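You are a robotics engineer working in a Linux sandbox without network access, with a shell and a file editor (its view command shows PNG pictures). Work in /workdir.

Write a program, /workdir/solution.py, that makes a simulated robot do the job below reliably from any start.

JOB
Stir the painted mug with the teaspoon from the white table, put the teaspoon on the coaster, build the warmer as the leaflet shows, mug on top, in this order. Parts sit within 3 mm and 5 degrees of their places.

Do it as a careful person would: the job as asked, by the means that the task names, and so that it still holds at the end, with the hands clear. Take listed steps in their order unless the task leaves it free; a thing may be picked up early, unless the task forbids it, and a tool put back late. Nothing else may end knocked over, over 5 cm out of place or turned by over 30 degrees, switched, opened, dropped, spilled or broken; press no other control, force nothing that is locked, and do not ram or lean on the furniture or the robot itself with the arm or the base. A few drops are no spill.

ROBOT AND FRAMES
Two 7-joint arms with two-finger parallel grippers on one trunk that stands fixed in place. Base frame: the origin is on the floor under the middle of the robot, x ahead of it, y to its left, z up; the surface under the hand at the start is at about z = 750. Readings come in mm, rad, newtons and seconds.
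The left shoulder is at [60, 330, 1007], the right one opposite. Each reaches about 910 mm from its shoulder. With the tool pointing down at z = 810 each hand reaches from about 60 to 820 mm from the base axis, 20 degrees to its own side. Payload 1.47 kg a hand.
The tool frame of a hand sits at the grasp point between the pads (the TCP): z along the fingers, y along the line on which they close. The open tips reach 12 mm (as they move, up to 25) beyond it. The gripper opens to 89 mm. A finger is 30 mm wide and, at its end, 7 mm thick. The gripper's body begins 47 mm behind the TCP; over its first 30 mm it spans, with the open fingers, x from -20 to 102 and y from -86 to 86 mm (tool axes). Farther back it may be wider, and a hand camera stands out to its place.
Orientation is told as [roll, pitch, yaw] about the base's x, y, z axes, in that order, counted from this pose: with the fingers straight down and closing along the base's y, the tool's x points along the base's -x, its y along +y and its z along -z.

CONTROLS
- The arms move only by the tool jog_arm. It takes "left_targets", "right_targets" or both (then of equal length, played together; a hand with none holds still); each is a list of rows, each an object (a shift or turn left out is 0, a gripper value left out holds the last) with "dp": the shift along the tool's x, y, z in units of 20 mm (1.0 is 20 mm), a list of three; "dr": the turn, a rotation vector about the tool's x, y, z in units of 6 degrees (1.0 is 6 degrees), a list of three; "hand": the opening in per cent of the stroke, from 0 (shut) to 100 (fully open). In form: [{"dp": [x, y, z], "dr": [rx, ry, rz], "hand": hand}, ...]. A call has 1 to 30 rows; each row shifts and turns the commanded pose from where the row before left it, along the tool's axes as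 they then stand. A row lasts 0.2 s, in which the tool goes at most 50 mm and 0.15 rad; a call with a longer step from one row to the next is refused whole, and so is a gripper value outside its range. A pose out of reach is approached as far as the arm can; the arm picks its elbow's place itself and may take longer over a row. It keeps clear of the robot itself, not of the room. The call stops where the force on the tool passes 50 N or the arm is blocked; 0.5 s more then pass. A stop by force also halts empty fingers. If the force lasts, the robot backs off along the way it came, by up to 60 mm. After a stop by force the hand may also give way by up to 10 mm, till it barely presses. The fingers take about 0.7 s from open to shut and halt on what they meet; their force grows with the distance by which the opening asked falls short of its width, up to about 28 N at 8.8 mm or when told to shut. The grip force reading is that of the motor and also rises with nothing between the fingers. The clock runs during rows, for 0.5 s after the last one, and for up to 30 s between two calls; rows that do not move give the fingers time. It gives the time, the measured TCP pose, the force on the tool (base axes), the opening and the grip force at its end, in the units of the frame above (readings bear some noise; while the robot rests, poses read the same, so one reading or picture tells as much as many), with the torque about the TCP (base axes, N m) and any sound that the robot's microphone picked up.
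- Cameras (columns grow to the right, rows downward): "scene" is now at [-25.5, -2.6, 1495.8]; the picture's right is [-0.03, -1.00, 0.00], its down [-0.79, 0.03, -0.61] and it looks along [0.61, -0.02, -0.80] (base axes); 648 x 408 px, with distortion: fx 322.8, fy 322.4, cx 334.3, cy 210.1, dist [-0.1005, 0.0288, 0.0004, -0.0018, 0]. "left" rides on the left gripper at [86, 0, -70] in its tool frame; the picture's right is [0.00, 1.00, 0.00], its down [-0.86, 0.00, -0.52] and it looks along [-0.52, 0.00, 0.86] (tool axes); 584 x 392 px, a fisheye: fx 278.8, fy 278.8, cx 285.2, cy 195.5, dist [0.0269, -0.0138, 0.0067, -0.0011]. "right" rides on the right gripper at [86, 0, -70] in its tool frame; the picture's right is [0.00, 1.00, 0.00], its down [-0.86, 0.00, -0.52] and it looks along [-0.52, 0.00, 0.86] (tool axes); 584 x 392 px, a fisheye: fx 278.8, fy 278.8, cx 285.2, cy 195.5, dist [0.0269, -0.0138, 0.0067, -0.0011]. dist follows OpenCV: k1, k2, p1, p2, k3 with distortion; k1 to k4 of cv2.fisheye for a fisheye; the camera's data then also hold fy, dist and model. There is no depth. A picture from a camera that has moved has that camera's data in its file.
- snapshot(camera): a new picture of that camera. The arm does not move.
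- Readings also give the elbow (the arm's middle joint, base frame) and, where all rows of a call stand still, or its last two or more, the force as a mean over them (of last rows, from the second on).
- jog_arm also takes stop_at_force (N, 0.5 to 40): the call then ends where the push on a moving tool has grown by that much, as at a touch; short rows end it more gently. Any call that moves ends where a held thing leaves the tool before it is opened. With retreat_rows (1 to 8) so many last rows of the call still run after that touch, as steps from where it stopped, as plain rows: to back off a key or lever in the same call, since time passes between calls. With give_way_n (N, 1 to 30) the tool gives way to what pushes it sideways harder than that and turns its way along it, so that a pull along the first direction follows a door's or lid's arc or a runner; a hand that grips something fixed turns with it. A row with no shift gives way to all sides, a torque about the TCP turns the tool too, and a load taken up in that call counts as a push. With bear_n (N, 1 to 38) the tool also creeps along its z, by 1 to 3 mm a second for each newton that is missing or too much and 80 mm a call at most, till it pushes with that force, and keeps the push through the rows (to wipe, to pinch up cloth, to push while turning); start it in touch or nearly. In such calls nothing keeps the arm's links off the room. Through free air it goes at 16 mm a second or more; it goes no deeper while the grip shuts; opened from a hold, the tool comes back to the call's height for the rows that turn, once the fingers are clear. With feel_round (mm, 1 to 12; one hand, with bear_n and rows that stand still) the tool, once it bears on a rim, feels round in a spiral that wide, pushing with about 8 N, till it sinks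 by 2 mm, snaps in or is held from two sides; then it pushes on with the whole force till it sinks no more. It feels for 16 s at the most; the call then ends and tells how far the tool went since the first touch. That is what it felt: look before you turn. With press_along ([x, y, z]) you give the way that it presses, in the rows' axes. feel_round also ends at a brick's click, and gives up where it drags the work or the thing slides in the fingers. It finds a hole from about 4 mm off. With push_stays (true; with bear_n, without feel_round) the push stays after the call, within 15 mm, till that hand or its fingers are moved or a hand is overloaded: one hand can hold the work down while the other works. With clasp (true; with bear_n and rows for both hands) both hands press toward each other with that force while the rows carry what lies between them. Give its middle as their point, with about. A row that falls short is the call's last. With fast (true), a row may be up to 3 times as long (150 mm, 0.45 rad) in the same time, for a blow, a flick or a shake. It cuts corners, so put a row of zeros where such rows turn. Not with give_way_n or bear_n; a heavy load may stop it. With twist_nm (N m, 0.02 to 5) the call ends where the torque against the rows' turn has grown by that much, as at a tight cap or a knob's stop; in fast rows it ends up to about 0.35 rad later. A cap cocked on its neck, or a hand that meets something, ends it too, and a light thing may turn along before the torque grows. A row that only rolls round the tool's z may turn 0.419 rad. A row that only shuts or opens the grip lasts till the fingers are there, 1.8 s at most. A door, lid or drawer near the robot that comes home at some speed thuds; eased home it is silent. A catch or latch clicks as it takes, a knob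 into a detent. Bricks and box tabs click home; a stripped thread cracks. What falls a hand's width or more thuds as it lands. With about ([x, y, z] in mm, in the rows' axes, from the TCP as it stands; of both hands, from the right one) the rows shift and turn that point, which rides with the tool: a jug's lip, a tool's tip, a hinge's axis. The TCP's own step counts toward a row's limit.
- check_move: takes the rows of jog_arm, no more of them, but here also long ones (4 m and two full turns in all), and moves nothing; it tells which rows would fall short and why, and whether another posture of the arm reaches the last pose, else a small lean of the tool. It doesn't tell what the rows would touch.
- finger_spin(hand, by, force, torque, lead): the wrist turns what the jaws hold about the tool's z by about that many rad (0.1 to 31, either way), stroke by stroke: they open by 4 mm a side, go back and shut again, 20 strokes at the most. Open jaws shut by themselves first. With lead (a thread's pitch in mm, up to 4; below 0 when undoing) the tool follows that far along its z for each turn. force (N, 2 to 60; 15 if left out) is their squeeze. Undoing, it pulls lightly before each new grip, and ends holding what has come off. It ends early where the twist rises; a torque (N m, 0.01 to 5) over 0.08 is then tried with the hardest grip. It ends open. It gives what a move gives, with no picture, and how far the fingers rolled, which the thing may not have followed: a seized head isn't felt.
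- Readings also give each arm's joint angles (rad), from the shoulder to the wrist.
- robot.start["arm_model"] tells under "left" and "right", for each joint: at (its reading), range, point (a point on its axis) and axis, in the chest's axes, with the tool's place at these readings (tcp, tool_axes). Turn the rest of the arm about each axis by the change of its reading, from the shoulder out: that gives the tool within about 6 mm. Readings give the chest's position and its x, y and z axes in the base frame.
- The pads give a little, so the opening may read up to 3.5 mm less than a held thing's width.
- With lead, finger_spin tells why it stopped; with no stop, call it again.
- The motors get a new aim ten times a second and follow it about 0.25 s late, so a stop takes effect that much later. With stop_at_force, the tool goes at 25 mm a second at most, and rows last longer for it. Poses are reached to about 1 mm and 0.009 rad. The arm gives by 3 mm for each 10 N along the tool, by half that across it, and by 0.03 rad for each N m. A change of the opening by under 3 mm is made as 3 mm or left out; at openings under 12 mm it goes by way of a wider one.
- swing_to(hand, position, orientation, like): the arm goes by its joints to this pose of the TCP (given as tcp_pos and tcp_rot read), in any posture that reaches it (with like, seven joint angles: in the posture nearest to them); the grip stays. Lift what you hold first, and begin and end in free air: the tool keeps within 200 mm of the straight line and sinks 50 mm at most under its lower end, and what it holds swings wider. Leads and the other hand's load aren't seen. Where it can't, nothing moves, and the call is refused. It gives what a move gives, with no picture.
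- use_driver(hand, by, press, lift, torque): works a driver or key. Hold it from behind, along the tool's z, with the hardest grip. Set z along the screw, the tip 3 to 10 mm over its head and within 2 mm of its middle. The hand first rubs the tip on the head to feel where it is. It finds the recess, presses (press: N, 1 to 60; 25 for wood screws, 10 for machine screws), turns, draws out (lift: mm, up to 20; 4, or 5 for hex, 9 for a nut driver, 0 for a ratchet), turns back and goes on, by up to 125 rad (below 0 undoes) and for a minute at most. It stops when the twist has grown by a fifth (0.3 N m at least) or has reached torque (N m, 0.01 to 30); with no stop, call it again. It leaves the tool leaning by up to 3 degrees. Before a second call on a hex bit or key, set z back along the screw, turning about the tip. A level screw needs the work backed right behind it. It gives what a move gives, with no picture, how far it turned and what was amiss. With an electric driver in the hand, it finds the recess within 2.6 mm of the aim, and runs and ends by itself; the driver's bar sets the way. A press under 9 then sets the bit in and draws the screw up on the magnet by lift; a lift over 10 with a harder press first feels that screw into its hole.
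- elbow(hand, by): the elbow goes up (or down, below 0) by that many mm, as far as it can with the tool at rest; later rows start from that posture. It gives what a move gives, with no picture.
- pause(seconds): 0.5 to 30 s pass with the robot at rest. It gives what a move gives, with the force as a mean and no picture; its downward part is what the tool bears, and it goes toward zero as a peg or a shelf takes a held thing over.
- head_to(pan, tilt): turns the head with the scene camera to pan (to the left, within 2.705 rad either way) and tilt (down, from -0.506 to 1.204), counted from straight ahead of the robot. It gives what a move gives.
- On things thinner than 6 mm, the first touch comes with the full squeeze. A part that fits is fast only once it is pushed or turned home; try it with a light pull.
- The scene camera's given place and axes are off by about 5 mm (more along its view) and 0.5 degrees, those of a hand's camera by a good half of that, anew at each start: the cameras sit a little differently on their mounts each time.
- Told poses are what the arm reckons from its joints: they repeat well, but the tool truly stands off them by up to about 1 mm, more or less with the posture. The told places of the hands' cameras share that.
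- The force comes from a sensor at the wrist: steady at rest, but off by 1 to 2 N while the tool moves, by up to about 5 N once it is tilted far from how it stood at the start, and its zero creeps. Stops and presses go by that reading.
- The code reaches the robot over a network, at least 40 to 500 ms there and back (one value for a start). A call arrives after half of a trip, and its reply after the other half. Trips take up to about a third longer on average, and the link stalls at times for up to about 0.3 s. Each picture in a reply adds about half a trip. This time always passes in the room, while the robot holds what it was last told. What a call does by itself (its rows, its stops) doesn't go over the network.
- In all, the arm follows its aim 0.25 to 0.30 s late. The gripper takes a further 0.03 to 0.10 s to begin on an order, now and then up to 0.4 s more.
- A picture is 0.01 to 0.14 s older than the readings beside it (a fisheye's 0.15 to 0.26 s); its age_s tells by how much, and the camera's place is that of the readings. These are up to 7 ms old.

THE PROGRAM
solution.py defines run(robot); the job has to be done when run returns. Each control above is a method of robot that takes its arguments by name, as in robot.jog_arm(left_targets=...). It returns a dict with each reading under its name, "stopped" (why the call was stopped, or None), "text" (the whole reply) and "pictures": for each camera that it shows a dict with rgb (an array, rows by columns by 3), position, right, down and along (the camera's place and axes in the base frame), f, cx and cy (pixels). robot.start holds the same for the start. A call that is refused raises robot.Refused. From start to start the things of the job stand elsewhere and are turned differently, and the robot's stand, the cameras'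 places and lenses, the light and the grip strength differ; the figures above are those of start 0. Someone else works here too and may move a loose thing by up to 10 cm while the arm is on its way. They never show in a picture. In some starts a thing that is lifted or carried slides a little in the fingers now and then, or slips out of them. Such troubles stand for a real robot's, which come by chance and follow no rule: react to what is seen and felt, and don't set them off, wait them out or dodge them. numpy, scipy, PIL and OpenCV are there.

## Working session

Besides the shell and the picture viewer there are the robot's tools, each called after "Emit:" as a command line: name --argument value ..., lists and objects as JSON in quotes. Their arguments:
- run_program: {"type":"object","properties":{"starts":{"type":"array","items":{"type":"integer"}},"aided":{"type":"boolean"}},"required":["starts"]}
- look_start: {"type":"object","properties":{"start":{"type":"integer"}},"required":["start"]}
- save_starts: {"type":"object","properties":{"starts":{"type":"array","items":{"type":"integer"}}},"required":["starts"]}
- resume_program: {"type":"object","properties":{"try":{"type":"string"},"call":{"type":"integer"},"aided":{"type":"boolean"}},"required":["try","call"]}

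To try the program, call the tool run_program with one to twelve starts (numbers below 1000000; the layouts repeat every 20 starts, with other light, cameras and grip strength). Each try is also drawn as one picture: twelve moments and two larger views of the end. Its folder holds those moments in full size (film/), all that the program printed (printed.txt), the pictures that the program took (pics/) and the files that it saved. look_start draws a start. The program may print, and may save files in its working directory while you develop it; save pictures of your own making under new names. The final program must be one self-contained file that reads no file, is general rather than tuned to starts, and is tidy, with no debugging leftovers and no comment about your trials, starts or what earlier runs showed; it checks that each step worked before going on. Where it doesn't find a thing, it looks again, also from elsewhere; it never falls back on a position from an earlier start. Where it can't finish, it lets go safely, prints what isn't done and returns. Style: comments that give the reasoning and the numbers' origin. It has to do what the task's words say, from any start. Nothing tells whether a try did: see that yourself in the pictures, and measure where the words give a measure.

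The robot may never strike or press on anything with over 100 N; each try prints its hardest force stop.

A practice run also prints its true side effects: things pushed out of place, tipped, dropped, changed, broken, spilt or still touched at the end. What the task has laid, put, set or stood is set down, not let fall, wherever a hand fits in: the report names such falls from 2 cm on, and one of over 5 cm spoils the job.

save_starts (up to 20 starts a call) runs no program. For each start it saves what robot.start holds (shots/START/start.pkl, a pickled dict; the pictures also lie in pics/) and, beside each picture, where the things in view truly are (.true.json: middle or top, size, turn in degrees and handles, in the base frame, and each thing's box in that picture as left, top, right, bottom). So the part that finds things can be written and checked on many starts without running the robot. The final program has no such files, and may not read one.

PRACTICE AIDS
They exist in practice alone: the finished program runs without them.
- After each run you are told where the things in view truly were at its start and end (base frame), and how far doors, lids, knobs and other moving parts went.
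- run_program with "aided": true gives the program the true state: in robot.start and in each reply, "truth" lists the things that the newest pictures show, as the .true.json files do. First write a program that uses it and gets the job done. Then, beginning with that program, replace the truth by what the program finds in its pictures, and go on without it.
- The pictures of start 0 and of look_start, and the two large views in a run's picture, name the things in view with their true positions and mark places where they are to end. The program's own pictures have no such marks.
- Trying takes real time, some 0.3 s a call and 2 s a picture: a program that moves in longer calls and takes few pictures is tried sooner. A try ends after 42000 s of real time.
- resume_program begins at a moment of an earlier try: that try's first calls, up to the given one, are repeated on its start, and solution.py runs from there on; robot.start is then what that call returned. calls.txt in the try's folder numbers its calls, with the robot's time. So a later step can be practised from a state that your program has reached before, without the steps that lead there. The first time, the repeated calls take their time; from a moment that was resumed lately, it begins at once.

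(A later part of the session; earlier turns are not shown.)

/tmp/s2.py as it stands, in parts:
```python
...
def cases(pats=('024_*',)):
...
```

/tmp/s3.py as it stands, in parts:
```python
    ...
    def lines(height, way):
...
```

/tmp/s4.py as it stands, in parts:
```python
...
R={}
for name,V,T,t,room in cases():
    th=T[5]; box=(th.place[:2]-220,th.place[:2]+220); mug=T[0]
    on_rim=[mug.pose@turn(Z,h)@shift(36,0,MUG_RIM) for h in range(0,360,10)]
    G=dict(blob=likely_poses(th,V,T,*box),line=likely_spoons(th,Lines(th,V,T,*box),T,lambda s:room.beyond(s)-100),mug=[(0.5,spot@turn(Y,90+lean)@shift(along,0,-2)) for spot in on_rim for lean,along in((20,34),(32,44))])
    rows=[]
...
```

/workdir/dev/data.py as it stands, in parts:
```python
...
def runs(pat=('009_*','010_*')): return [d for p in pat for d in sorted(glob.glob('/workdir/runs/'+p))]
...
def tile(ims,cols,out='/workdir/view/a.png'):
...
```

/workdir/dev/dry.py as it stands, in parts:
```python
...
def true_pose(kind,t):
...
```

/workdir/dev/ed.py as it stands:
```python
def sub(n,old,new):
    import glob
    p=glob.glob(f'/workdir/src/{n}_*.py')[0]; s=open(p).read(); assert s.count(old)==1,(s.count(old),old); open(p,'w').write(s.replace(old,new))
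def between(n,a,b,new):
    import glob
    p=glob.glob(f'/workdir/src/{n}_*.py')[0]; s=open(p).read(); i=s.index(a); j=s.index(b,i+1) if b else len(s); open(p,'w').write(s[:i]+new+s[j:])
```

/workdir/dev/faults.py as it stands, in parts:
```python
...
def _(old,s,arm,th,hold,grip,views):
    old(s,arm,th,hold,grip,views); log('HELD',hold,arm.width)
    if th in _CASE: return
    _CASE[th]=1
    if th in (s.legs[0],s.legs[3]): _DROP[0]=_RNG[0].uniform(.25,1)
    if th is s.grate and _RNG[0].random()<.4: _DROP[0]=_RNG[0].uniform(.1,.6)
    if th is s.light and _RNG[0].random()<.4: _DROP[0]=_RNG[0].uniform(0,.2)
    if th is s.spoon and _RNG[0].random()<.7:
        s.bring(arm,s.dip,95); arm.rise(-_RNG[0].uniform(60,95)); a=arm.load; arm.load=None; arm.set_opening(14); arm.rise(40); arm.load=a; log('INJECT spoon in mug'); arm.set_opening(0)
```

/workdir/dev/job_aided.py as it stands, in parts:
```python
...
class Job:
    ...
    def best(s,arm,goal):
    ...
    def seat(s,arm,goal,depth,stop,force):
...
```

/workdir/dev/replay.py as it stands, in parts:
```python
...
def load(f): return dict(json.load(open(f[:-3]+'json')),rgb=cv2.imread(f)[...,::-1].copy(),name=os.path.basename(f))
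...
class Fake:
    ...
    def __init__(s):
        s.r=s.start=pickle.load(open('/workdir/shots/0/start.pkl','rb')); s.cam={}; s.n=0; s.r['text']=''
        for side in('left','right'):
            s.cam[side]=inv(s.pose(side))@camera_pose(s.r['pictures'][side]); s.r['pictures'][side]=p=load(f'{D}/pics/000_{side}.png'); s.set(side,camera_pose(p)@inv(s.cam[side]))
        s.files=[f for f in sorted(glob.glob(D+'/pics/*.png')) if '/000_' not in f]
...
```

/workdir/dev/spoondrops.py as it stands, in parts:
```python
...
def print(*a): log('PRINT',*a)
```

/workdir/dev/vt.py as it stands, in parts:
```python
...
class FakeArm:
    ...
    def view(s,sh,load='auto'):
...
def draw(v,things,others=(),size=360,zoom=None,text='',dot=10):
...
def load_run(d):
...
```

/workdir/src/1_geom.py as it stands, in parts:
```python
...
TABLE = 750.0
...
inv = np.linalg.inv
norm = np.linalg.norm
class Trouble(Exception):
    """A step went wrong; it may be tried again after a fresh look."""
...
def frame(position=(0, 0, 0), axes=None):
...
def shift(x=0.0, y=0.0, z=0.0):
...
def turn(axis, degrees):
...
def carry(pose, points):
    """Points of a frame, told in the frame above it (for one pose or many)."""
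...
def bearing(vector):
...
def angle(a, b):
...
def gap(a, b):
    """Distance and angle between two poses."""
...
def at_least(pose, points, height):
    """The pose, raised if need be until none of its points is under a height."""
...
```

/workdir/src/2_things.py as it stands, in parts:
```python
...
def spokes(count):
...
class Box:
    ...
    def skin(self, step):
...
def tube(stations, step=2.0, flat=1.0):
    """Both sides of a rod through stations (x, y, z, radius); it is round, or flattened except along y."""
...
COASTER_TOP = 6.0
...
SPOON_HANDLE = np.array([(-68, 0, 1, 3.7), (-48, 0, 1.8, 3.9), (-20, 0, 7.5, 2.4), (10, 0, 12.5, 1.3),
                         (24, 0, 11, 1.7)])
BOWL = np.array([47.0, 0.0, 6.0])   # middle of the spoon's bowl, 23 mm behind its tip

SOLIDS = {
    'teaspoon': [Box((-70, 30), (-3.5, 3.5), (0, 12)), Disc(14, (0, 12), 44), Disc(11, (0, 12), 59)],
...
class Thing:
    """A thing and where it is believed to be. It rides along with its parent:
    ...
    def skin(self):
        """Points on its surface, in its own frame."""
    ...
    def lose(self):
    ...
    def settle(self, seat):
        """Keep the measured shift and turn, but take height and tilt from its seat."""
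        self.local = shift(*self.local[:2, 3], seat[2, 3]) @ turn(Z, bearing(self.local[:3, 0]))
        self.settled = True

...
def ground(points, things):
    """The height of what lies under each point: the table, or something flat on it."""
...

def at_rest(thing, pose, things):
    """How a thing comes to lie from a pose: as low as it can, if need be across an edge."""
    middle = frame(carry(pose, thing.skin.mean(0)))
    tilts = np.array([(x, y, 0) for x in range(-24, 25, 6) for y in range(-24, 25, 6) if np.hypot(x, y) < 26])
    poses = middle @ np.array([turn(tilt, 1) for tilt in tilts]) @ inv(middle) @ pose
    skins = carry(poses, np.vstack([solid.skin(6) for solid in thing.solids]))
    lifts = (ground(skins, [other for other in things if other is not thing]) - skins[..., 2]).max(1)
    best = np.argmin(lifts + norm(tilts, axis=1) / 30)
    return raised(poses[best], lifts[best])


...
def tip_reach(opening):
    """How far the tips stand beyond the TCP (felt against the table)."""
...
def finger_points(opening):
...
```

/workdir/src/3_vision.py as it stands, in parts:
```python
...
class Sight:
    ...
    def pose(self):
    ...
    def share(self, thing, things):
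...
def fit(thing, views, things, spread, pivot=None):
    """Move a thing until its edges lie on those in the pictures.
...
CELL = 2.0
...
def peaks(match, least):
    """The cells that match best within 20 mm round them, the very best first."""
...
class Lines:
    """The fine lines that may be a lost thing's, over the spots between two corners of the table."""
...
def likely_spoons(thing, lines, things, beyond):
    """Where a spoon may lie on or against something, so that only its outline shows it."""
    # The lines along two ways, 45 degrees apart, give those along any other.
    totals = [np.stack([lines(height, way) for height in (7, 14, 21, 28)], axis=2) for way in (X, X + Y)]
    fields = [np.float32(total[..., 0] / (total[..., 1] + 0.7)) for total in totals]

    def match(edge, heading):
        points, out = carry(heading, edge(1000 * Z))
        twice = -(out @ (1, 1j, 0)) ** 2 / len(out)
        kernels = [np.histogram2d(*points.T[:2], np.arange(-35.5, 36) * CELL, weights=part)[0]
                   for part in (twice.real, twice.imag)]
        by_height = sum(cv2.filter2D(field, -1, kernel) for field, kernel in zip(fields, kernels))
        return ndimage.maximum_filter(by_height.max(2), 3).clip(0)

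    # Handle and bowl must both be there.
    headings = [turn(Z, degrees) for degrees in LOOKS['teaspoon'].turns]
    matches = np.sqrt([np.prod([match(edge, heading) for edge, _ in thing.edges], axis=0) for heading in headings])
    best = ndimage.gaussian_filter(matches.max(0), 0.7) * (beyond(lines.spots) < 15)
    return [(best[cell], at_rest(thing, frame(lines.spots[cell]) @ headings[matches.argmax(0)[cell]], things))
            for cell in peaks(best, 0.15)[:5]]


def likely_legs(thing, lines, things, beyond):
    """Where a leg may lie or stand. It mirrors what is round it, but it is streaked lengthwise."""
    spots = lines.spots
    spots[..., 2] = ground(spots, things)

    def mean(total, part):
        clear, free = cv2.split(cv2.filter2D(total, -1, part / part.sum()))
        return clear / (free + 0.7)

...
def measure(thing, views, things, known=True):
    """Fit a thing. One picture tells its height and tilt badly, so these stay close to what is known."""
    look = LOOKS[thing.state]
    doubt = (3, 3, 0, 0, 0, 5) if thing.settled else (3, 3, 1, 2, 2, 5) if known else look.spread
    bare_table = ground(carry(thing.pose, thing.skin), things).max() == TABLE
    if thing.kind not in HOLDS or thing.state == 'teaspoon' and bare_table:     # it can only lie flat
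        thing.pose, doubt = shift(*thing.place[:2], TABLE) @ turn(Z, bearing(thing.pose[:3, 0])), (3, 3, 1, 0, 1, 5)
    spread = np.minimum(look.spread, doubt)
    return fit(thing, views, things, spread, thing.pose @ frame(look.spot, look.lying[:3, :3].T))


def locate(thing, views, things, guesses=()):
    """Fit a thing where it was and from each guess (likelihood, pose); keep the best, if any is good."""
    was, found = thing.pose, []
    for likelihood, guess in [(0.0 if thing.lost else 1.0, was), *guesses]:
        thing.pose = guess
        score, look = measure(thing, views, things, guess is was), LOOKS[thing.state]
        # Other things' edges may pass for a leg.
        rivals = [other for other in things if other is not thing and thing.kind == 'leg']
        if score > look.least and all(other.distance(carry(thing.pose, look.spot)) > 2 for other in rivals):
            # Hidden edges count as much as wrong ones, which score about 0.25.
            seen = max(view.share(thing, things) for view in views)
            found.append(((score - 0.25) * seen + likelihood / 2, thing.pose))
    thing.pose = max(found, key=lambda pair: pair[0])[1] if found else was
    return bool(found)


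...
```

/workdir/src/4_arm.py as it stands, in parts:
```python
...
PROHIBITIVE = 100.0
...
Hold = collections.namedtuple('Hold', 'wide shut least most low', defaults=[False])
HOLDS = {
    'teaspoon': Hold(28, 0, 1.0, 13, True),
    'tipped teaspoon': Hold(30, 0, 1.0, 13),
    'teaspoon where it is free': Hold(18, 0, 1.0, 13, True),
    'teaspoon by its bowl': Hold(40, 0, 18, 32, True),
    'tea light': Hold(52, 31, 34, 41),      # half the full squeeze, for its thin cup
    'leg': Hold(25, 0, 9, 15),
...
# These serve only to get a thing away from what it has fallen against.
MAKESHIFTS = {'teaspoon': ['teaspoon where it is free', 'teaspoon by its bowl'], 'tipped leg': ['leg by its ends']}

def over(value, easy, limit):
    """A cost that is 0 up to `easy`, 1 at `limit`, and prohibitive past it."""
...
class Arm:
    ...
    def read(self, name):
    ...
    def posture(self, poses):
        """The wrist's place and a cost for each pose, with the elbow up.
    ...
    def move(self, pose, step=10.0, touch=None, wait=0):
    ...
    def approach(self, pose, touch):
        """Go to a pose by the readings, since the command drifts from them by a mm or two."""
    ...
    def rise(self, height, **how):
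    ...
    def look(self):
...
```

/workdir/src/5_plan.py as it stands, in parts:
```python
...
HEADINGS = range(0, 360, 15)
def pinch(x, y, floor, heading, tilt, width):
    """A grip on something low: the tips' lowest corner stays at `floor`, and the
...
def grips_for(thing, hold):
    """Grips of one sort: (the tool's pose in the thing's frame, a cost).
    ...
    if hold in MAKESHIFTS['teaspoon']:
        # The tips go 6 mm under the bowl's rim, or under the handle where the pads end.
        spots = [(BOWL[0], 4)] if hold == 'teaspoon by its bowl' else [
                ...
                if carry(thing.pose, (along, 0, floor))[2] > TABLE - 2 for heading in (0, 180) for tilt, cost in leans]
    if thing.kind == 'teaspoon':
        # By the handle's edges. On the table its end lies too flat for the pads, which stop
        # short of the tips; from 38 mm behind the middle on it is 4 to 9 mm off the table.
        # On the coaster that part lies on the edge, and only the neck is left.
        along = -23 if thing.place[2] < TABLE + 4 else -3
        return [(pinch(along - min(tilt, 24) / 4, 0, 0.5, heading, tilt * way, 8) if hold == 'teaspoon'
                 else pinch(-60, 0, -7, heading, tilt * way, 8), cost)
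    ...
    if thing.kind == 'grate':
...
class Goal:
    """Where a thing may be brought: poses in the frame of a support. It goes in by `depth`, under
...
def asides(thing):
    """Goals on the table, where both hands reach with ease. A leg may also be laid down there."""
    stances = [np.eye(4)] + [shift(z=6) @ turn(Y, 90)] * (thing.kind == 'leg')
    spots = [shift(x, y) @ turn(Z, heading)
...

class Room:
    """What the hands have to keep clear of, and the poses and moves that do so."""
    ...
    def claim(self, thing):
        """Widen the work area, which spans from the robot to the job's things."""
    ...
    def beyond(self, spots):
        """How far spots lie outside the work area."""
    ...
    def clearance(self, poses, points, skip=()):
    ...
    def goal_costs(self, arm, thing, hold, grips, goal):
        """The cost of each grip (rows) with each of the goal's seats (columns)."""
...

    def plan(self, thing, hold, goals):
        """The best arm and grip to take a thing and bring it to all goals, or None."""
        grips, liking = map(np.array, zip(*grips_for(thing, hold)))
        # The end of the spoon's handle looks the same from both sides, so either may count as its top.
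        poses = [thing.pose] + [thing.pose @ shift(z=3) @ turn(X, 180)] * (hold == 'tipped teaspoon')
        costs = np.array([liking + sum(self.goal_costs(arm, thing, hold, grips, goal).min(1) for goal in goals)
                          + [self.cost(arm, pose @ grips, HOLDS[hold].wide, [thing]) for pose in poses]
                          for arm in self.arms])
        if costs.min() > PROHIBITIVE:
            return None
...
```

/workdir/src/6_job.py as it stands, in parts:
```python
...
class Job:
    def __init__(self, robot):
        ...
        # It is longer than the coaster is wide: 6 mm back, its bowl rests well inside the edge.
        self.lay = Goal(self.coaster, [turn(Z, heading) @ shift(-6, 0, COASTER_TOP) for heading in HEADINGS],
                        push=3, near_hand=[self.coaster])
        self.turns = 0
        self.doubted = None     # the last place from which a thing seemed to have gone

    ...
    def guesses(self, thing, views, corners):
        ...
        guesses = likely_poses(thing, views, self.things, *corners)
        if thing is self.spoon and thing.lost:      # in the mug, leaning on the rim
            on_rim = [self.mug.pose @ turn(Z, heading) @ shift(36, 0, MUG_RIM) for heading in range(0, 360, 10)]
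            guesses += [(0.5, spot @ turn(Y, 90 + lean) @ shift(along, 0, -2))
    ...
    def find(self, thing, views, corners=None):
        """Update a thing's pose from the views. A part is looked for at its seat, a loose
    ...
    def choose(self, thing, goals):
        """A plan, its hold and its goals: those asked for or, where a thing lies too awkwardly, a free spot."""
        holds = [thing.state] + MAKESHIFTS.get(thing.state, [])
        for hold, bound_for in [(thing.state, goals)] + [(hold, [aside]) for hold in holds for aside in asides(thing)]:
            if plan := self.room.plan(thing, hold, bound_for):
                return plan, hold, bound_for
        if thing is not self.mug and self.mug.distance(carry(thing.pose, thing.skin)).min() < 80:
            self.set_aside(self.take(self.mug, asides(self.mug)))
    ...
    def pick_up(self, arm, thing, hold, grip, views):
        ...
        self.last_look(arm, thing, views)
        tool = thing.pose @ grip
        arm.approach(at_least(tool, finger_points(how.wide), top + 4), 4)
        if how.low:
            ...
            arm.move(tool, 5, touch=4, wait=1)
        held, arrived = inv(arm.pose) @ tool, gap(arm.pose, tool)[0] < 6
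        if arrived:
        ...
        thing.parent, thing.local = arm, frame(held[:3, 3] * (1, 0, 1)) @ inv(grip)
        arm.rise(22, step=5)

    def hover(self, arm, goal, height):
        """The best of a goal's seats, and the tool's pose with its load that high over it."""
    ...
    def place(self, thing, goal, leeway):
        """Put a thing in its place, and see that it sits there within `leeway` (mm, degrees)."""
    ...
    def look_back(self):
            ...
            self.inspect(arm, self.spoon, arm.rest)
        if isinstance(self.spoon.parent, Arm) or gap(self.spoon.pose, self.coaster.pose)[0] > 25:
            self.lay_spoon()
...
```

```bash
cd /workdir
grep -h '^LOC teaspoon 6 views [1-9]' runs/02[0-4]_*/log.txt | awk '{print $10}' | sort -n | tr '\n' ' '; echo; echo inspect1; grep -h '^LOC teaspoon 1 views [1-9]' runs/02[0-4]_*/log.txt | awk '{print $10}' | sort -n | head -12 | tr '\n' ' '; echo; echo inmug; grep -h -B1 '^PLAN tipped teaspoon' runs/020_*/log.txt | grep LOC | cut -c1-140; echo moved; grep -h -A14 'teaspoon seems' runs/02[1-4]_*/log.txt | grep -E '^(LOC|MISS) teaspoon' | cut -c1-140
```

```text
0.68 0.70 0.71 0.72 0.73 0.73 0.74 0.74 0.75 0.75 0.76 0.76 0.77 0.77 0.77 0.78 0.78 0.78 0.78 0.78 0.78 0.78 0.79 0.79 0.79 0.79 0.79 0.79 0.80 0.80 0.80 0.80 0.80 0.80 0.81 0.81 0.82 0.82 0.82 0.88 
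inspect1
0.47 0.49 0.51 0.52 0.56 0.56 0.57 0.57 0.58 0.58 0.59 0.60 
inmug
LOC teaspoon 3 views 80 guesses first 0.30 best 0.48 share 0.14 [441.2  60.9 818. ] moved 17.3 174.6 ERR [ 8.3  4.1 -0.9] tilt 124/58 dyaw 6
LOC teaspoon 3 views 80 guesses first 0.35 best 0.74 share 0.19 [525.3 141.6 817.9] moved 18.4 173.9 ERR [ 3.7  4.5 -7.1] tilt 125/68 dyaw 1
LOC teaspoon 3 views 80 guesses first 0.39 best 0.64 share 0.12 [432.8 121.9 817.6] moved 16.7 168.7 ERR [ 3.7 -3.2 -8.3] tilt 124/69 dyaw 1
LOC teaspoon 3 views 80 guesses first 0.35 best 0.89 share 0.00 [432.4 120.1 819.2] moved 283.9 130.2 ERR [ 2.3 -5.7 -6.6] tilt 124/69 dyaw 
LOC teaspoon 5 views 80 guesses first 0.38 best 0.60 share 0.21 [430.3 124.8 816.1] moved 3.3 173.5 ERR [-0.5 -1.3 -9.2] tilt 118/69 dyaw 1.
LOC teaspoon 3 views 80 guesses first 0.29 best 0.69 share 0.09 [619.5 107.2 814.8] moved 11.9 170.1 ERR [ 0.3 -1.8 -9.5] tilt 118/67 dyaw -
LOC teaspoon 3 views 80 guesses first 0.46 best 0.67 share 0.18 [657.3  41.1 815.9] moved 14.3 171.8 ERR [ 3.1  0.2 -7.4] tilt 118/67 dyaw -
LOC teaspoon 3 views 80 guesses first 0.41 best 0.71 share 0.15 [694.3 -62.  815.8] moved 12.3 178.8 ERR [ -1.9   2.  -10.4] tilt 117/73 dya
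LOC teaspoon 3 views 80 guesses first 0.27 best 0.63 share 0.06 [615.7 -42.4 816.4] moved 14.5 172.0 ERR [ 1.5 -1.1 -7. ] tilt 119/67 dyaw -
moved
LOC teaspoon 1 views 6 guesses first 0.00 best 0.60 share 1.00 [ 485.7 -270.2  750. ] moved 87.8 6.0 err [-0.3 -0.2  0. ] tilt 0/13 dyaw 1.1
LOC teaspoon 1 views 4 guesses first 0.73 best 0.73 share 1.00 [ 486.  -269.9  750. ] moved 0.4 0.2 err [-0.   0.1  0. ] tilt 0/13 dyaw 0.8 
LOC teaspoon 1 views 4 guesses first 0.10 best 0.73 share 1.00 [ 558.5 -208.5  750.6] moved 83.1 1.7 err [-1.6 -1.5  0.6] tilt 0/0 dyaw -0.9
LOC teaspoon 1 views 6 guesses first 0.80 best 0.80 share 1.00 [ 557.8 -208.5  751.1] moved 0.8 0.4 err [-2.3 -1.5  1.1] tilt 1/0 dyaw -0.6 
LOC teaspoon 1 views 8 guesses first 0.00 best 0.56 share 0.75 [421.3 155.3 750.2] moved 102.4 10.7 err [-0.7  3.3  0.2] tilt 0/13 dyaw 3.3 
LOC teaspoon 1 views 8 guesses first 0.69 best 0.70 share 1.00 [421.2 151.5 749.9] moved 3.8 2.5 err [-0.8 -0.6 -0.1] tilt 1/13 dyaw 0.9 0.2
LOC teaspoon 1 views 8 guesses first 0.00 best 0.78 share 0.91 [ 634.1 -280.7  750.5] moved 74.7 2.0 err [-1.9  1.3  0.5] tilt 0/5 dyaw -1.5
LOC teaspoon 1 views 8 guesses first 0.70 best 0.70 share 1.00 [ 634.5 -281.9  750.6] moved 1.2 0.2 err [-1.6  0.1  0.6] tilt 1/5 dyaw -1.2 
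LOC teaspoon 1 views 8 guesses first 0.30 best 0.73 share 0.89 [ 522.8 -404.1  750. ] moved 77.4 25.6 err [-0.3 -1.2 -0. ] tilt 0/0 dyaw 0.3
LOC teaspoon 1 views 4 guesses first 0.75 best 0.75 share 1.00 [ 522.2 -404.6  749.8] moved 0.8 0.6 err [-0.8 -1.7 -0.2] tilt 1/0 dyaw 0.4 0
LOC teaspoon 1 views 8 guesses first 0.00 best 0.64 share 1.00 [ 663.9 -462.2  749.9] moved 85.4 1.8 err [-0.1 -0.2 -0.1] tilt 0/18 dyaw 0.1
LOC teaspoon 1 views 8 guesses first 0.67 best 0.67 share 1.00 [ 663.9 -462.5  750.2] moved 0.5 0.7 err [-0.2 -0.6  0.2] tilt 0/18 dyaw 0.7 
LOC teaspoon 1 views 8 guesses first 0.18 best 0.65 share 0.45 [408.1  14.  750. ] moved 66.9 2.0 ERR [-2.9 -4.  -0. ] tilt 0/0 dyaw 1.4 0.2
LOC teaspoon 1 views 8 guesses first 0.76 best 0.76 share 1.00 [409.9  15.9 750.5] moved 2.6 1.4 err [-1.2 -2.1  0.5] tilt 1/0 dyaw 0.1 0.2s
LOC teaspoon 1 views 8 guesses first 0.00 best 0.49 share 1.00 [799.1  17.4 750.4] moved 202.2 86.9 ERR [187.1 180.3   0.4] tilt 0/13 dyaw 9
LOC teaspoon 1 views 6 guesses first 0.56 best 0.56 share 1.00 [ 513.4 -182.3  749.3] moved 7.1 1.0 ERR [ 3.4  7.6 -1.7] tilt 1/176 dyaw -1.
LOC teaspoon 1 views 2 guesses first 0.55 best 0.57 share 1.00 [ 514.5 -180.3  749.9] moved 2.4 0.8 ERR [ 4.5  9.7 -1.1] tilt 0/176 dyaw -1.
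```

```bash
cd /workdir && python3 - <<'E'
exec(open('dev/ed.py').read())
sub(2,'''def at_rest(thing, pose, things):
    """How a thing comes to lie from a pose: as low as it can, if need be across an edge."""
    middle = frame(carry(pose, thing.skin.mean(0)))''','''def at_rest(thing, pose, things, weight=None):
    """How a thing comes to lie from a pose: with its middle, or the point `weight`, as low as
    it can, if need be across an edge."""
    middle = frame(carry(pose, thing.skin.mean(0) if weight is None else weight))''')
sub(3,"""    return [(best[cell], at_rest(thing, frame(lines.spots[cell]) @ headings[matches.argmax(0)[cell]], things))
            for cell in peaks(best, 0.15)[:5]]""","""    found = [(best[i, j], frame(lines.spots[i, j]) @ headings[matches[:, i, j].argmax()]) for i, j in peaks(best, 0.15)]
    # Across an edge, either end may be down.
    return [(likelihood, at_rest(thing, pose, things, x * X)) for likelihood, pose in found[:5] for x in (-25, 35)]""")
sub(3,"""        # Other things' edges may pass for a leg.
""","""        # A straight edge passes for half a spoon, so it takes more to believe in one at a new place.
        least = look.least + 0.1 * (thing.state == 'teaspoon' and (thing.lost or guess is not was))
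        # Other things' edges may pass for a leg.
""")
sub(3,"if score > look.least and all(","if score > least and all(")
sub(6,"""        if thing is self.spoon and thing.lost:      # in the mug""","""        if thing is self.spoon:
            guesses += likely_spoons(thing, Lines(thing, views, self.things, *corners), self.things, self.room.beyond)
        if thing is self.spoon and thing.lost:      # in the mug""")
# a spoon on the bare table is exactly flat
sub(3,"""    spread = np.minimum(look.spread, doubt)
    return fit(""","""    spread = np.minimum(look.spread, doubt)
    return fit(""")
between(5,"        # The tips go 6 mm under","    if thing.kind == 'teaspoon':\n","""        # The tips go 6 mm under the bowl's rim or the handle, however it is tilted.
        parts = [(45, 0, 9.5)] if hold == 'teaspoon by its bowl' else [
            (x, 0, np.interp(x, *SPOON_HANDLE.T[::2])) for x in range(-66, 9, 6)]
        return [(inv(thing.pose) @ pinch(x, y, z - 6, bearing(thing.pose[:3, 0]) + heading, tilt, 8),
                 cost + abs(part[0] + 15) / 40)
                for part, (x, y, z) in zip(parts, carry(thing.pose, parts)) for heading in (0, 180) for tilt, cost in leans]
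""")
sub(5,"""    def plan(self, thing, hold, goals):""","""    def shortfall(self, poses, opening):
        \"\"\"By how much the table and the flat things stop the tips short of each pose, from that opening down to shut.\"\"\"
        tips = carry(poses, [(x, y, tip_reach(opening)) for x in np.linspace(-15, 15, 9)
                             for y in np.linspace(-1, 1, 15) * (opening / 2 + 8.5)])
        return (ground(tips, self.things) - tips[..., 2]).max(-1)

    def plan(self, thing, hold, goals):""")
sub(5,"""        # The end of the spoon's handle looks the same""","""        if thing.state == 'teaspoon':       # so thin a thing would end up under the tips
            liking += over(self.shortfall(thing.pose @ grips, HOLDS[hold].wide), -2, 1.5)
        # The end of the spoon's handle looks the same""")
sub(6,"""        holds = [thing.state] + MAKESHIFTS.get(thing.state, [])
        for hold, bound_for in [(thing.state, goals)] + [(hold, [aside]) for hold in holds for aside in asides(thing)]:
            if plan := self.room.plan(thing, hold, bound_for):
                return plan, hold, bound_for
""","""        for hold in sorted([thing.state] + MAKESHIFTS.get(thing.state, []), key=self.missed.count):
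            for bound_for in [goals] * (hold == thing.state) + [[aside] for aside in asides(thing)]:
                if plan := self.room.plan(thing, hold, bound_for):
                    return plan, hold, bound_for
""")
sub(6,"""        self.doubted = None ""","""        self.missed = []        # the holds that have failed since one last worked
        self.doubted = None """)
sub(6,"""        tool = thing.pose @ grip
        arm.approach(""","""        self.missed.append(hold)
        tool = thing.pose @ grip
        arm.approach(""")
sub(6,"""        arm.rise(22, step=5)
""","""        arm.rise(22, step=5)
        self.missed.clear()
""")
E
grep -h '^LOC teaspoon' runs/024_*/log.txt | grep -E ' 7(4[0-9]|5[0-2])\.[0-9 ]\] moved' | sed -E 's/.* (7[45][0-9]\.[0-9 ])\] moved.*/\1/' | sort -n | awk '{a[NR]=$1} END{print NR,a[1],a[2],a[3],a[int(NR*.05)],a[int(NR/2)],a[NR]}'
```

```text
147 748.5 748.7 748.9 749.2 750.3 752.8
```

```bash
cd /workdir && python3 - <<'E'
exec(open('dev/ed.py').read())
sub(5,"            liking += over(self.shortfall(thing.pose @ grips, HOLDS[hold].wide), -2, 1.5)\n",
"            liking += over(self.shortfall(at_least(thing.pose, thing.skin, TABLE) @ grips, HOLDS[hold].wide), -2, 1.5)\n")
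E
cat > /tmp/s6.py <<'E'
exec(open('/tmp/s2.py').read())
class R: start=pickle.load(open('/workdir/shots/0/start.pkl','rb'))
for name,V,T,t,room in cases(sys.argv[1:]):
    J=Job(R)
    for a,b in zip(J.things,T): a.pose=b.pose
    J.room.area=room.area; th=J.spoon; th.lost=True; t0=time.time(); ok=J.find(th,V)
    s=f'{name} {time.time()-t0:.0f}s '+(f'{np.round(carry(th.pose,(0,0,7))-t["centre"]).astype(int)} t{angle(th.pose[:3,2],Z):.0f}' if ok else 'MISS')
    if ok:
        for h in ['teaspoon']+MAKESHIFTS['teaspoon']:
            r=J.room.plan(th,h,asides(th)); s+=' | '+('-' if not r else '%.0f'%carry(r[1],22*Z)[0])
    print(s,flush=True)
E
(timeout 560 python3 /tmp/s6.py '024_*16[3-6]' > /tmp/o1 2>&1 &  timeout 560 python3 /tmp/s6.py '024_*16[7-9]' '024_*171' > /tmp/o2 2>&1; wait); cat /tmp/o1 /tmp/o2
```

```text
163/1 10s [0 1 1] t0 | - | -29 | 54
164/1 11s [ 0 -3  3] t12 | -1 | -65 | 53
164/2 9s [ 0 -1  2] t11 | - | 1 | 50
164/3 11s [2 0 1] t10 | - | -65 | 46
164/4 8s [ 0 -2  5] t9 | -1 | -53 | 45
165/1 10s [3 0 0] t13 | - | -65 | 50
165/2 7s [ 1 -2  1] t0 | - | - | -
165/3 10s [0 1 3] t11 | -1 | -58 | -
165/4 8s [-1  0  5] t1 | -1 | -12 | 50
165/5 8s [-164   85   52] t100 | - | - | -
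165/6 9s [ 3 -1  1] t1 | -21 | -36 | -
165/7 6s [1 0 4] t4 | -1 | -6 | 50
165/8 9s [ 1 -1  4] t20 | -0 | -17 | 52
166/1 5s [-2  1  3] t5 | -0 | -24 | 45
166/2 7s [ 0 -1  1] t13 | -0 | -18 | 53
166/3 6s [ 0 -2  4] t5 | - | -42 | -
166/4 5s [ 0 -1  1] t8 | -0 | -30 | 45
166/5 7s [-1  1  2] t9 | -1 | 6 | 45
166/6 7s [-1 -1  2] t0 | -22 | -27 | 54
167/1 10s [-1 -2  2] t2 | -3 | 6 | 54
167/2 9s [2 0 2] t20 | - | -30 | -
167/3 8s [-2  2  1] t10 | - | -66 | -
167/4 10s [-2  1  1] t20 | - | 6 | 40
167/5 8s [ 0 -1  2] t24 | - | 1 | 50
167/6 8s [-3  1  3] t7 | -0 | -19 | -
167/7 8s [-1  1  2] t7 | -0 | -12 | 50
167/8 6s [-3  0  1] t4 | -0 | -24 | 45
168/1 7s [-2 -1  1] t11 | -0 | -18 | 45
168/2 9s [-1 -1  1] t0 | -20 | -15 | -
168/3 6s [ 0 -1  0] t14 | -1 | 1 | 46
168/4 7s [-2  1 -1] t0 | - | - | -
169/1 6s [ 0 -2  0] t9 | - | 15 | 50
169/2 6s [-2  1  2] t5 | - | -48 | 45
169/3 7s [-1 -2  1] t10 | - | -3 | 40
169/4 8s [-1  1  4] t7 | -3 | 1 | 45
169/5 8s [-1  1  2] t10 | - | 1 | 46
169/6 9s [ 0 -2 -1] t15 | - | -65 | 53
169/7 6s [-1  1  1] t9 | - | -66 | 51
```

```bash
cd /workdir && python3 - <<'E'
exec(open('dev/ed.py').read())
sub(4,"    'teaspoon by its bowl': Hold(40, 0, 18, 32, True),\n","    'teaspoon by its bowl': Hold(38, 0, 18, 32, True),\n    'teaspoon by a fingertip': Hold(0, 0, 0, 0, True),\n")
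sub(4,"MAKESHIFTS = {'teaspoon': ['teaspoon where it is free', 'teaspoon by its bowl'], 'tipped leg': ['leg by its ends']}",
"MAKESHIFTS = {'teaspoon': ['teaspoon where it is free', 'teaspoon by its bowl', 'teaspoon by a fingertip'],\n              'tipped leg': ['leg by its ends']}")
between(5,"        # The tips go 6 mm under","    if thing.kind == 'teaspoon':\n","""        # The tips go 6 mm under the handle or the bowl's rim, however it is tilted. Only their corner fits into the bowl.
        handle = [(x, 0, np.interp(x, *SPOON_HANDLE.T[::2])) for x in range(-66, 9, 6)]
        parts = handle if hold == 'teaspoon where it is free' else [(45, 0, 9.5)]
        return [(inv(thing.pose) @ pinch(*carry(thing.pose, part) - 6 * Z, bearing(way * thing.pose[:3, 0]), tilt, 8),
                 cost + abs(part[0] + 15) / 40)
                for part in parts for way in (1, -1) for tilt, cost in leans if HOLDS[hold].wide or tilt > 30]
""")
sub(5,"""        costs = np.array([liking + sum(self.goal_costs(arm, thing, hold, grips, goal).min(1) for goal in goals)
                          + [self.cost(arm, pose @ grips, HOLDS[hold].wide, [thing]) for pose in poses]
                          for arm in self.arms])
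""","""        costs = liking + [[self.cost(arm, pose @ grips, HOLDS[hold].wide, [thing]) for pose in poses] for arm in self.arms]
        for (arm, cost), goal in itertools.product(zip(self.arms, costs), goals):
            able = cost.min(0) <= PROHIBITIVE
            if able.any():
                cost[:, able] += self.goal_costs(arm, thing, hold, grips[able], goal).min(1)
""")
sub(6,"""        held, arrived = inv(arm.pose) @ tool""","""        if hold == 'teaspoon by a fingertip':
            ways = np.array([frame(40 * spoke) for spoke in spokes(12)])
            way = ways[self.room.clearance(ways @ thing.pose, thing.skin, [thing]).argmax()]
            arm.move(way @ arm.command, 4, touch=6)
            thing.lose()
            raise Trouble('the teaspoon had to be drawn into the open')
        held, arrived = inv(arm.pose) @ tool""")
E
cat > /tmp/s7.py <<'E'
exec(open('/tmp/s2.py').read())
class R: start=pickle.load(open('/workdir/shots/0/start.pkl','rb'))
ims=[]
for name,V,T,t,room in cases(['024_*16[589]','024_*171']):
    if name not in('165/2','165/5','168/4','169/8','171/1','171/2'): continue
    J=Job(R)
    for a,b in zip(J.things,T): a.pose=b.pose
    J.room.area=room.area; th=J.spoon; th.lost=True; t0=time.time(); ok=J.find(th,V)
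    s=f'{name} {time.time()-t0:.0f}s '+(f'{np.round(carry(th.pose,(0,0,7))-t["centre"]).astype(int)} t{angle(th.pose[:3,2],Z):.0f}' if ok else 'MISS')+' out %.0f'%room.beyond(np.array(t['centre']))
    if ok:
        for h in ['teaspoon']+MAKESHIFTS['teaspoon']:
            t0=time.time(); r=J.room.plan(th,h,asides(th)); s+=' | '+('-' if not r else '%.0f'%carry(r[1],22*Z)[0])+' %.0fs'%(time.time()-t0)
    print(s,flush=True)
    if name in('165/5','171/1'):
        P=th.pose if name!='165/5' else true_pose('teaspoon',t); ims+=[draw(v,[Thing('teaspoon',P)],[],zoom=1.6,dot=6,text=name) for v in V]
tile(ims,3,'/tmp/a.png')
E
python3 /tmp/s7.py
```

```text
165/2 6s [ 1 -2  1] t0 out -216 | - 0s | - 0s | - 0s | 36 0s
165/5 7s [-164   85   52] t100 out -201 | - 0s | - 2s | - 0s | - 0s
168/4 6s [-2  1 -1] t0 out -52 | - 0s | - 0s | - 0s | - 0s
169/8 7s [0 1 3] t10 out -149 | -1 1s | -12 13s | 45 1s | 55 0s
171/1 5s MISS out -142
171/2 6s [ 0  0 -4] t8 out -52 | -0 0s | -7 7s | - 0s | - 0s
```

View /tmp/a.png

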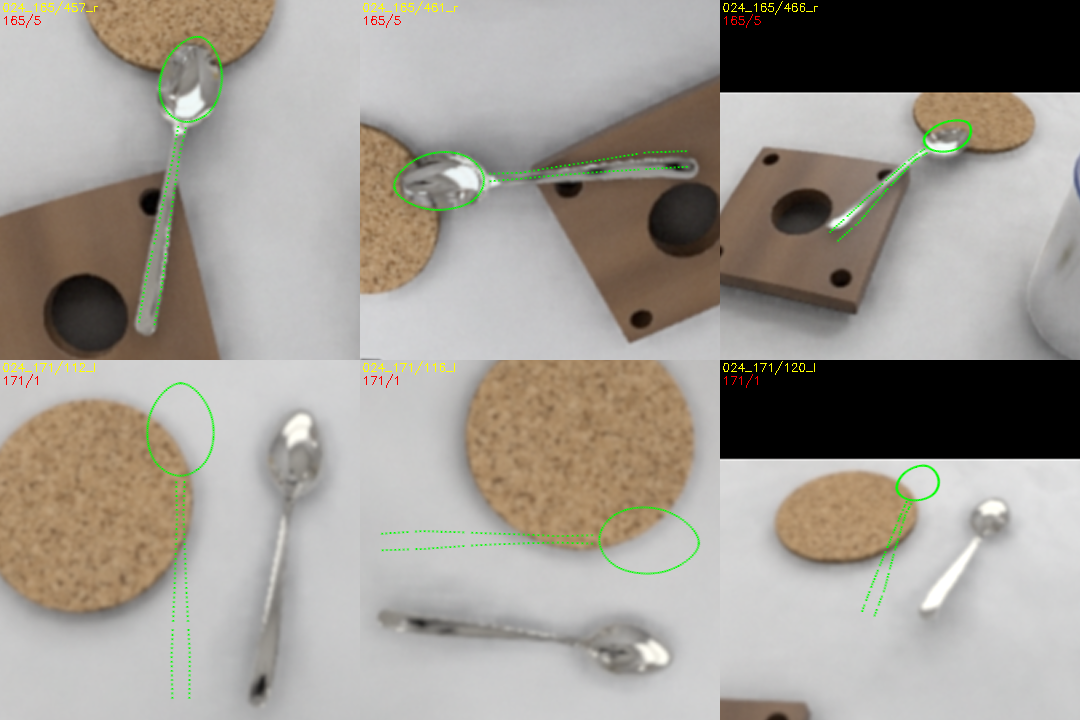

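```bash
cd /workdir && python3 - <<'E'
exec(open('dev/ed.py').read())
sub(2,"23 mm behind its tip\n","23 mm behind its tip\nFACE_UP, FACE_DOWN = np.eye(4), shift(z=13) @ turn(X, 180)      # a spoon that has fallen may lie either way\n")
sub(2,"""        self.local = shift(*self.local[:2, 3], seat[2, 3]) @ turn(Z, bearing(self.local[:3, 0]))
""","""        turned = turn(Z, bearing(self.local[:3, 0]) - bearing(seat[:3, 0])) @ seat
        self.local = frame((*self.local[:2, 3], seat[2, 3]), turned[:3, :3])
""")
sub(3,"    if thing.kind not in HOLDS or thing.state == 'teaspoon' and bare_table:     # it can only lie flat",
      "    if thing.kind not in HOLDS or thing.kind == 'teaspoon' and thing.pose[2, 2] > 0.7 and bare_table:   # it lies flat")
sub(3,"peaks(best, 0.15)]","peaks(best, 0.1)]")
sub(5,"""        along = -23 if thing.place[2] < TABLE + 4 else -3
        return [(pinch(along""","""        face = FACE_UP if thing.pose[2, 2] > 0 else FACE_DOWN
        along = -3 if face is FACE_UP and thing.place[2] > TABLE + 4 else -23
        return [(face @ pinch(along""")
sub(5,"""A leg may also be laid down there.\"\"\"
    stances = [np.eye(4)] + [shift(z=6) @ turn(Y, 90)] * (thing.kind == 'leg')""",
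"""What has fallen over may be laid there as it lies.\"\"\"
    stances = [FACE_UP] + {'leg': [shift(z=6) @ turn(Y, 90)], 'teaspoon': [FACE_DOWN]}.get(thing.kind, [])""")
sub(6,"""        self.lay = Goal(self.coaster, [turn(Z, heading) @ shift(-6, 0, COASTER_TOP) for heading in HEADINGS],
                        push=3, near_hand=[self.coaster])""","""        seats = [turn(Z, heading) @ shift(-6, 0, COASTER_TOP) @ face for heading in HEADINGS for face in (FACE_UP, FACE_DOWN)]
        self.lay = Goal(self.coaster, seats, push=3, near_hand=[self.coaster])""")
sub(6,"""        if thing is self.spoon and thing.lost:      # in the mug, leaning on the rim
""","""        if thing is self.spoon and thing.lost:      # face down, or in the mug and leaning on the rim
            guesses += [(likelihood - 0.1, pose @ FACE_DOWN) for likelihood, pose in guesses]
""")
sub(6,"gap(self.spoon.pose, self.coaster.pose)[0] > 25","norm((self.spoon.place - self.coaster.place)[:2]) > 24")
E
cat > /tmp/s8.py <<'E'
exec(open('/tmp/s2.py').read())
class R: start=pickle.load(open('/workdir/shots/0/start.pkl','rb'))
def job(T,room):
    J=Job(R)
    for a,b in zip(J.things,T): a.pose=b.pose
    J.room.area=room.area; J.spoon.lost=True; return J,J.spoon
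if sys.argv[1]=='a':
  for name,V,T,t,room in cases(['024_*16[58]','024_*171']):
    if name not in('165/5','168/4','171/1','171/2'): continue
    J,th=job(T,room)
    if name=='165/5':
        print(t['centre'],t['yaw'],T[2].place,[x['centre'] for x in R.__dict__.get('x',[])]); was=th.pose
        for l,g in likely_spoons(th,Lines(th,V,J.things,th.place[:2]-220,th.place[:2]+220),J.things,room.beyond)[::2]: th.pose=g; print('%.2f'%l,g[:3,3],round(bearing(g[:3,0])),'%.2f'%measure(th,V,J.things,False))
        th.pose=was
    ok=J.find(th,V); s=f'{name} '+(f'{np.round(carry(th.pose,(0,0,7))-t["centre"]).astype(int)} t{angle(th.pose[:3,2],Z):.0f} {np.array([v.share(th,J.things) for v in V])}' if ok else 'MISS')
    print(s,[bool(J.room.plan(th,th.state,[J.dip,J.lay]))])
    if name=='168/4':
        G=th.pose@np.array([g for g,_ in grips_for(th,'teaspoon by a fingertip')]); print(J.room.shortfall(G,0),J.room.clearance(G,finger_points(0),[th]),[J.room.cost(a,G,0,[th]) for a in J.arms],[a.posture(G)[1] for a in J.arms])
else:
  for d in runs(['020_*']):
    L=open(d+'/log.txt').read().split('INJECT spoon in mug')
    if len(L)<2: continue
    sh,arms=load_run(d); i=L[0].count(' snap '); S=sh[i:i+3]; T=[Thing(k,p.copy()) for k,p,_ in S[0]['things']]; room=Room(T,[]); [room.claim(t) for t in T]
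    J,th=job(T,room); V=[arms[s['side']].view(s) for s in S]; ok=J.find(th,V); t=[t for s in S for t in s['truth'] if t['name']=='teaspoon']
    print(d[-3:],ok,th.state,carry(th.pose,(0,0,7))-t[-1]['centre'],np.array([v.share(th,J.things) for v in V]))
E
(timeout 560 python3 /tmp/s8.py a > /tmp/o1 2>&1 &  timeout 560 python3 /tmp/s8.py b > /tmp/o2 2>&1; wait); cat /tmp/o1 /tmp/o2
```

```text
[561.0, -275.0, 768.0] -117.0 [ 527.5  -376.3   750.19] []
0.21 [ 578.27 -259.78  773.84] 51 0.28
0.20 [ 778.67 -144.57  750.  ] 88 0.54
0.19 [ 778.67 -216.57  750.  ] -104 0.53
0.18 [ 774.67 -256.57  750.  ] -100 0.50
0.17 [ 772.67 -314.57  750.  ] -100 0.55
165/5 [-164   85   52] t100 [0.01 0.   0.38] [True]
168/4 [-2  1 -1] t0 [0.83 0.86 0.72] [False]
[-2.9  -2.89 -2.9  -2.89] [-1.65 -1.81  0.78  1.71] [array([ 614.1 ,  751.78, 1036.29, 1241.77]), array([615.93, 753.53, 598.97, 805.69])] [array([   1.02,    1.07, 1006.65, 1226.56]), array([  2.85,   2.82, 565.05, 787.54])]
171/1 [1 3 1] t177 [1. 1. 1.] [True]
171/2 [ 0  0 -4] t8 [0.95 0.95 0.95] [True]
119 True tipped teaspoon [10.4   6.72 -2.47] [0.19 0.14 0.11]
120 True teaspoon [225.35   2.45 -63.5 ] [0.29 0.36 1.  ]
121 True tipped teaspoon [ 5.01 -5.21 -6.31] [0.21 0.19 0.14]
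122 True tipped teaspoon [ 0.59  5.29 -6.33] [0.22 0.17 0.14]
123 True tipped teaspoon [ 3.07 -1.26 -7.96] [0.11 0.23 0.18]
125 True tipped teaspoon [ -1.84   2.79 -10.51] [0.12 0.19 0.17]
126 True tipped teaspoon [ 0.4   2.28 -5.59] [0.22 0.13 0.07]
```

```bash
cd /workdir && python3 - <<'E'
exec(open('dev/ed.py').read())
between(3,"    # Handle and bowl must both be there.","def likely_legs(",'''    # Handle and bowl must both be there, and the handle's lines must end where it does.
    parts = [edge for edge, _ in thing.edges] + [tube([(-110, 0, 0, 3), (-80, 0, 0, 3)])]
    near, found = beyond(lines.spots) < 60, []
    for quarter in range(0, 360, 90):       # taken apart, lest a spoon the wrong way round hides the true one
        headings = [turn(Z, quarter + degrees) for degrees in range(0, 90, 5)]
        handle, bowl, runs_on = np.array([[match(part, heading) for heading in headings] for part in parts])
        matches = np.sqrt((handle - runs_on).clip(0) * bowl)
        best = ndimage.gaussian_filter(matches.max(0), 0.7) * near
        found += [(best[i, j], frame(lines.spots[i, j]) @ headings[matches[:, i, j].argmax()])
                  for i, j in peaks(best, 0.12)]
    found.sort(key=lambda one: -one[0])
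    # Across an edge, either end may be down.
    return [(likelihood, at_rest(thing, pose, things, x * X)) for likelihood, pose in found[:4] for x in (-25, 35)]


''')
sub(3,"np.arange(-35.5, 36) * CELL","np.arange(-55.5, 56) * CELL")
E
sed -i 's/lambda s:room.beyond(s)-100/room.beyond/; s/^for name,V,T,t,room in cases():/for name,V,T,t,room in cases(sys.argv[2:]):/; s#/tmp/s4.pkl.,.wb.#/tmp/s4_%s.pkl'"'"'%sys.argv[1],'"'"'wb'"'"'#; s/,mug=\[.*\])$/)/' /tmp/s4.py
cat > /tmp/s5.py <<'E'
import pickle
R={**pickle.load(open('/tmp/s4_a.pkl','rb')),**pickle.load(open('/tmp/s4_b.pkl','rb'))}; out=[]
for name,(rows,t) in R.items():
    rows=[r for r in rows if r['k']=='line' or r['l']>.15]
    r=max([r for r in rows if r['ok']],key=lambda r:r['sc'],default=None)
    s=name+(' -' if not r else ' %.0f/%.0f'%(r['l']*100,r['sc']*100))
    r=max([r for r in rows if r['far']],key=lambda r:r['sc'],default=None)
    if r and r['sc']>.45: s+=' F %s %.0f/%.0f o%.0f'%(r['k'][0],r['l']*100,r['sc']*100,r['out'])
    out.append(s)
print(' | '.join(out))
E
(timeout 570 python3 /tmp/s4.py a '024_*16[3-6]' > /tmp/o1 2>&1 &  timeout 570 python3 /tmp/s4.py b '024_*16[7-9]' '024_*171' > /tmp/o2 2>&1; wait); cat /tmp/o1 /tmp/o2; python3 /tmp/s5.py
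```

```text
163/1 32/68 | 164/1 - F l 25/51 o14 | 164/2 37/70 | 164/3 35/75 F l 26/52 o14 | 164/4 - F l 26/46 o13 | 165/1 34/74 F l 23/53 o37 | 165/2 28/70 | 165/3 31/70 F l 23/49 o38 | 165/4 35/70 F l 27/47 o-109 | 165/5 21/67 F l 17/53 o27 | 165/6 28/65 | 165/7 33/78 | 165/8 24/65 F l 22/54 o35 | 166/1 23/72 | 166/2 34/74 F l 23/49 o44 | 166/3 33/69 F l 22/46 o57 | 166/4 37/75 F l 17/72 o46 | 166/5 32/77 | 166/6 36/69 | 166/7 34/72 F l 22/51 o-8 | 166/8 27/71 | 167/1 32/65 F l 26/47 o-49 | 167/2 36/84 F l 26/60 o61 | 167/3 31/72 F l 29/49 o53 | 167/4 30/76 | 167/5 25/64 | 167/6 32/71 F l 15/58 o12 | 167/7 27/71 F l 30/51 o62 | 167/8 27/74 F l 26/53 o60 | 168/1 37/75 F l 27/46 o60 | 168/2 25/62 F l 21/48 o-70 | 168/3 33/76 F l 24/60 o51 | 168/4 33/69 | 169/1 24/71 | 169/2 32/76 | 169/3 27/70 F l 27/47 o14 | 169/4 - | 169/5 32/68 F l 24/59 o43 | 169/6 30/72 F l 25/52 o-71 | 169/7 33/69 F l 28/46 o30 | 169/8 23/65 | 171/1 - F l 17/58 o52 | 171/2 35/59 F l 22/49 o54
```

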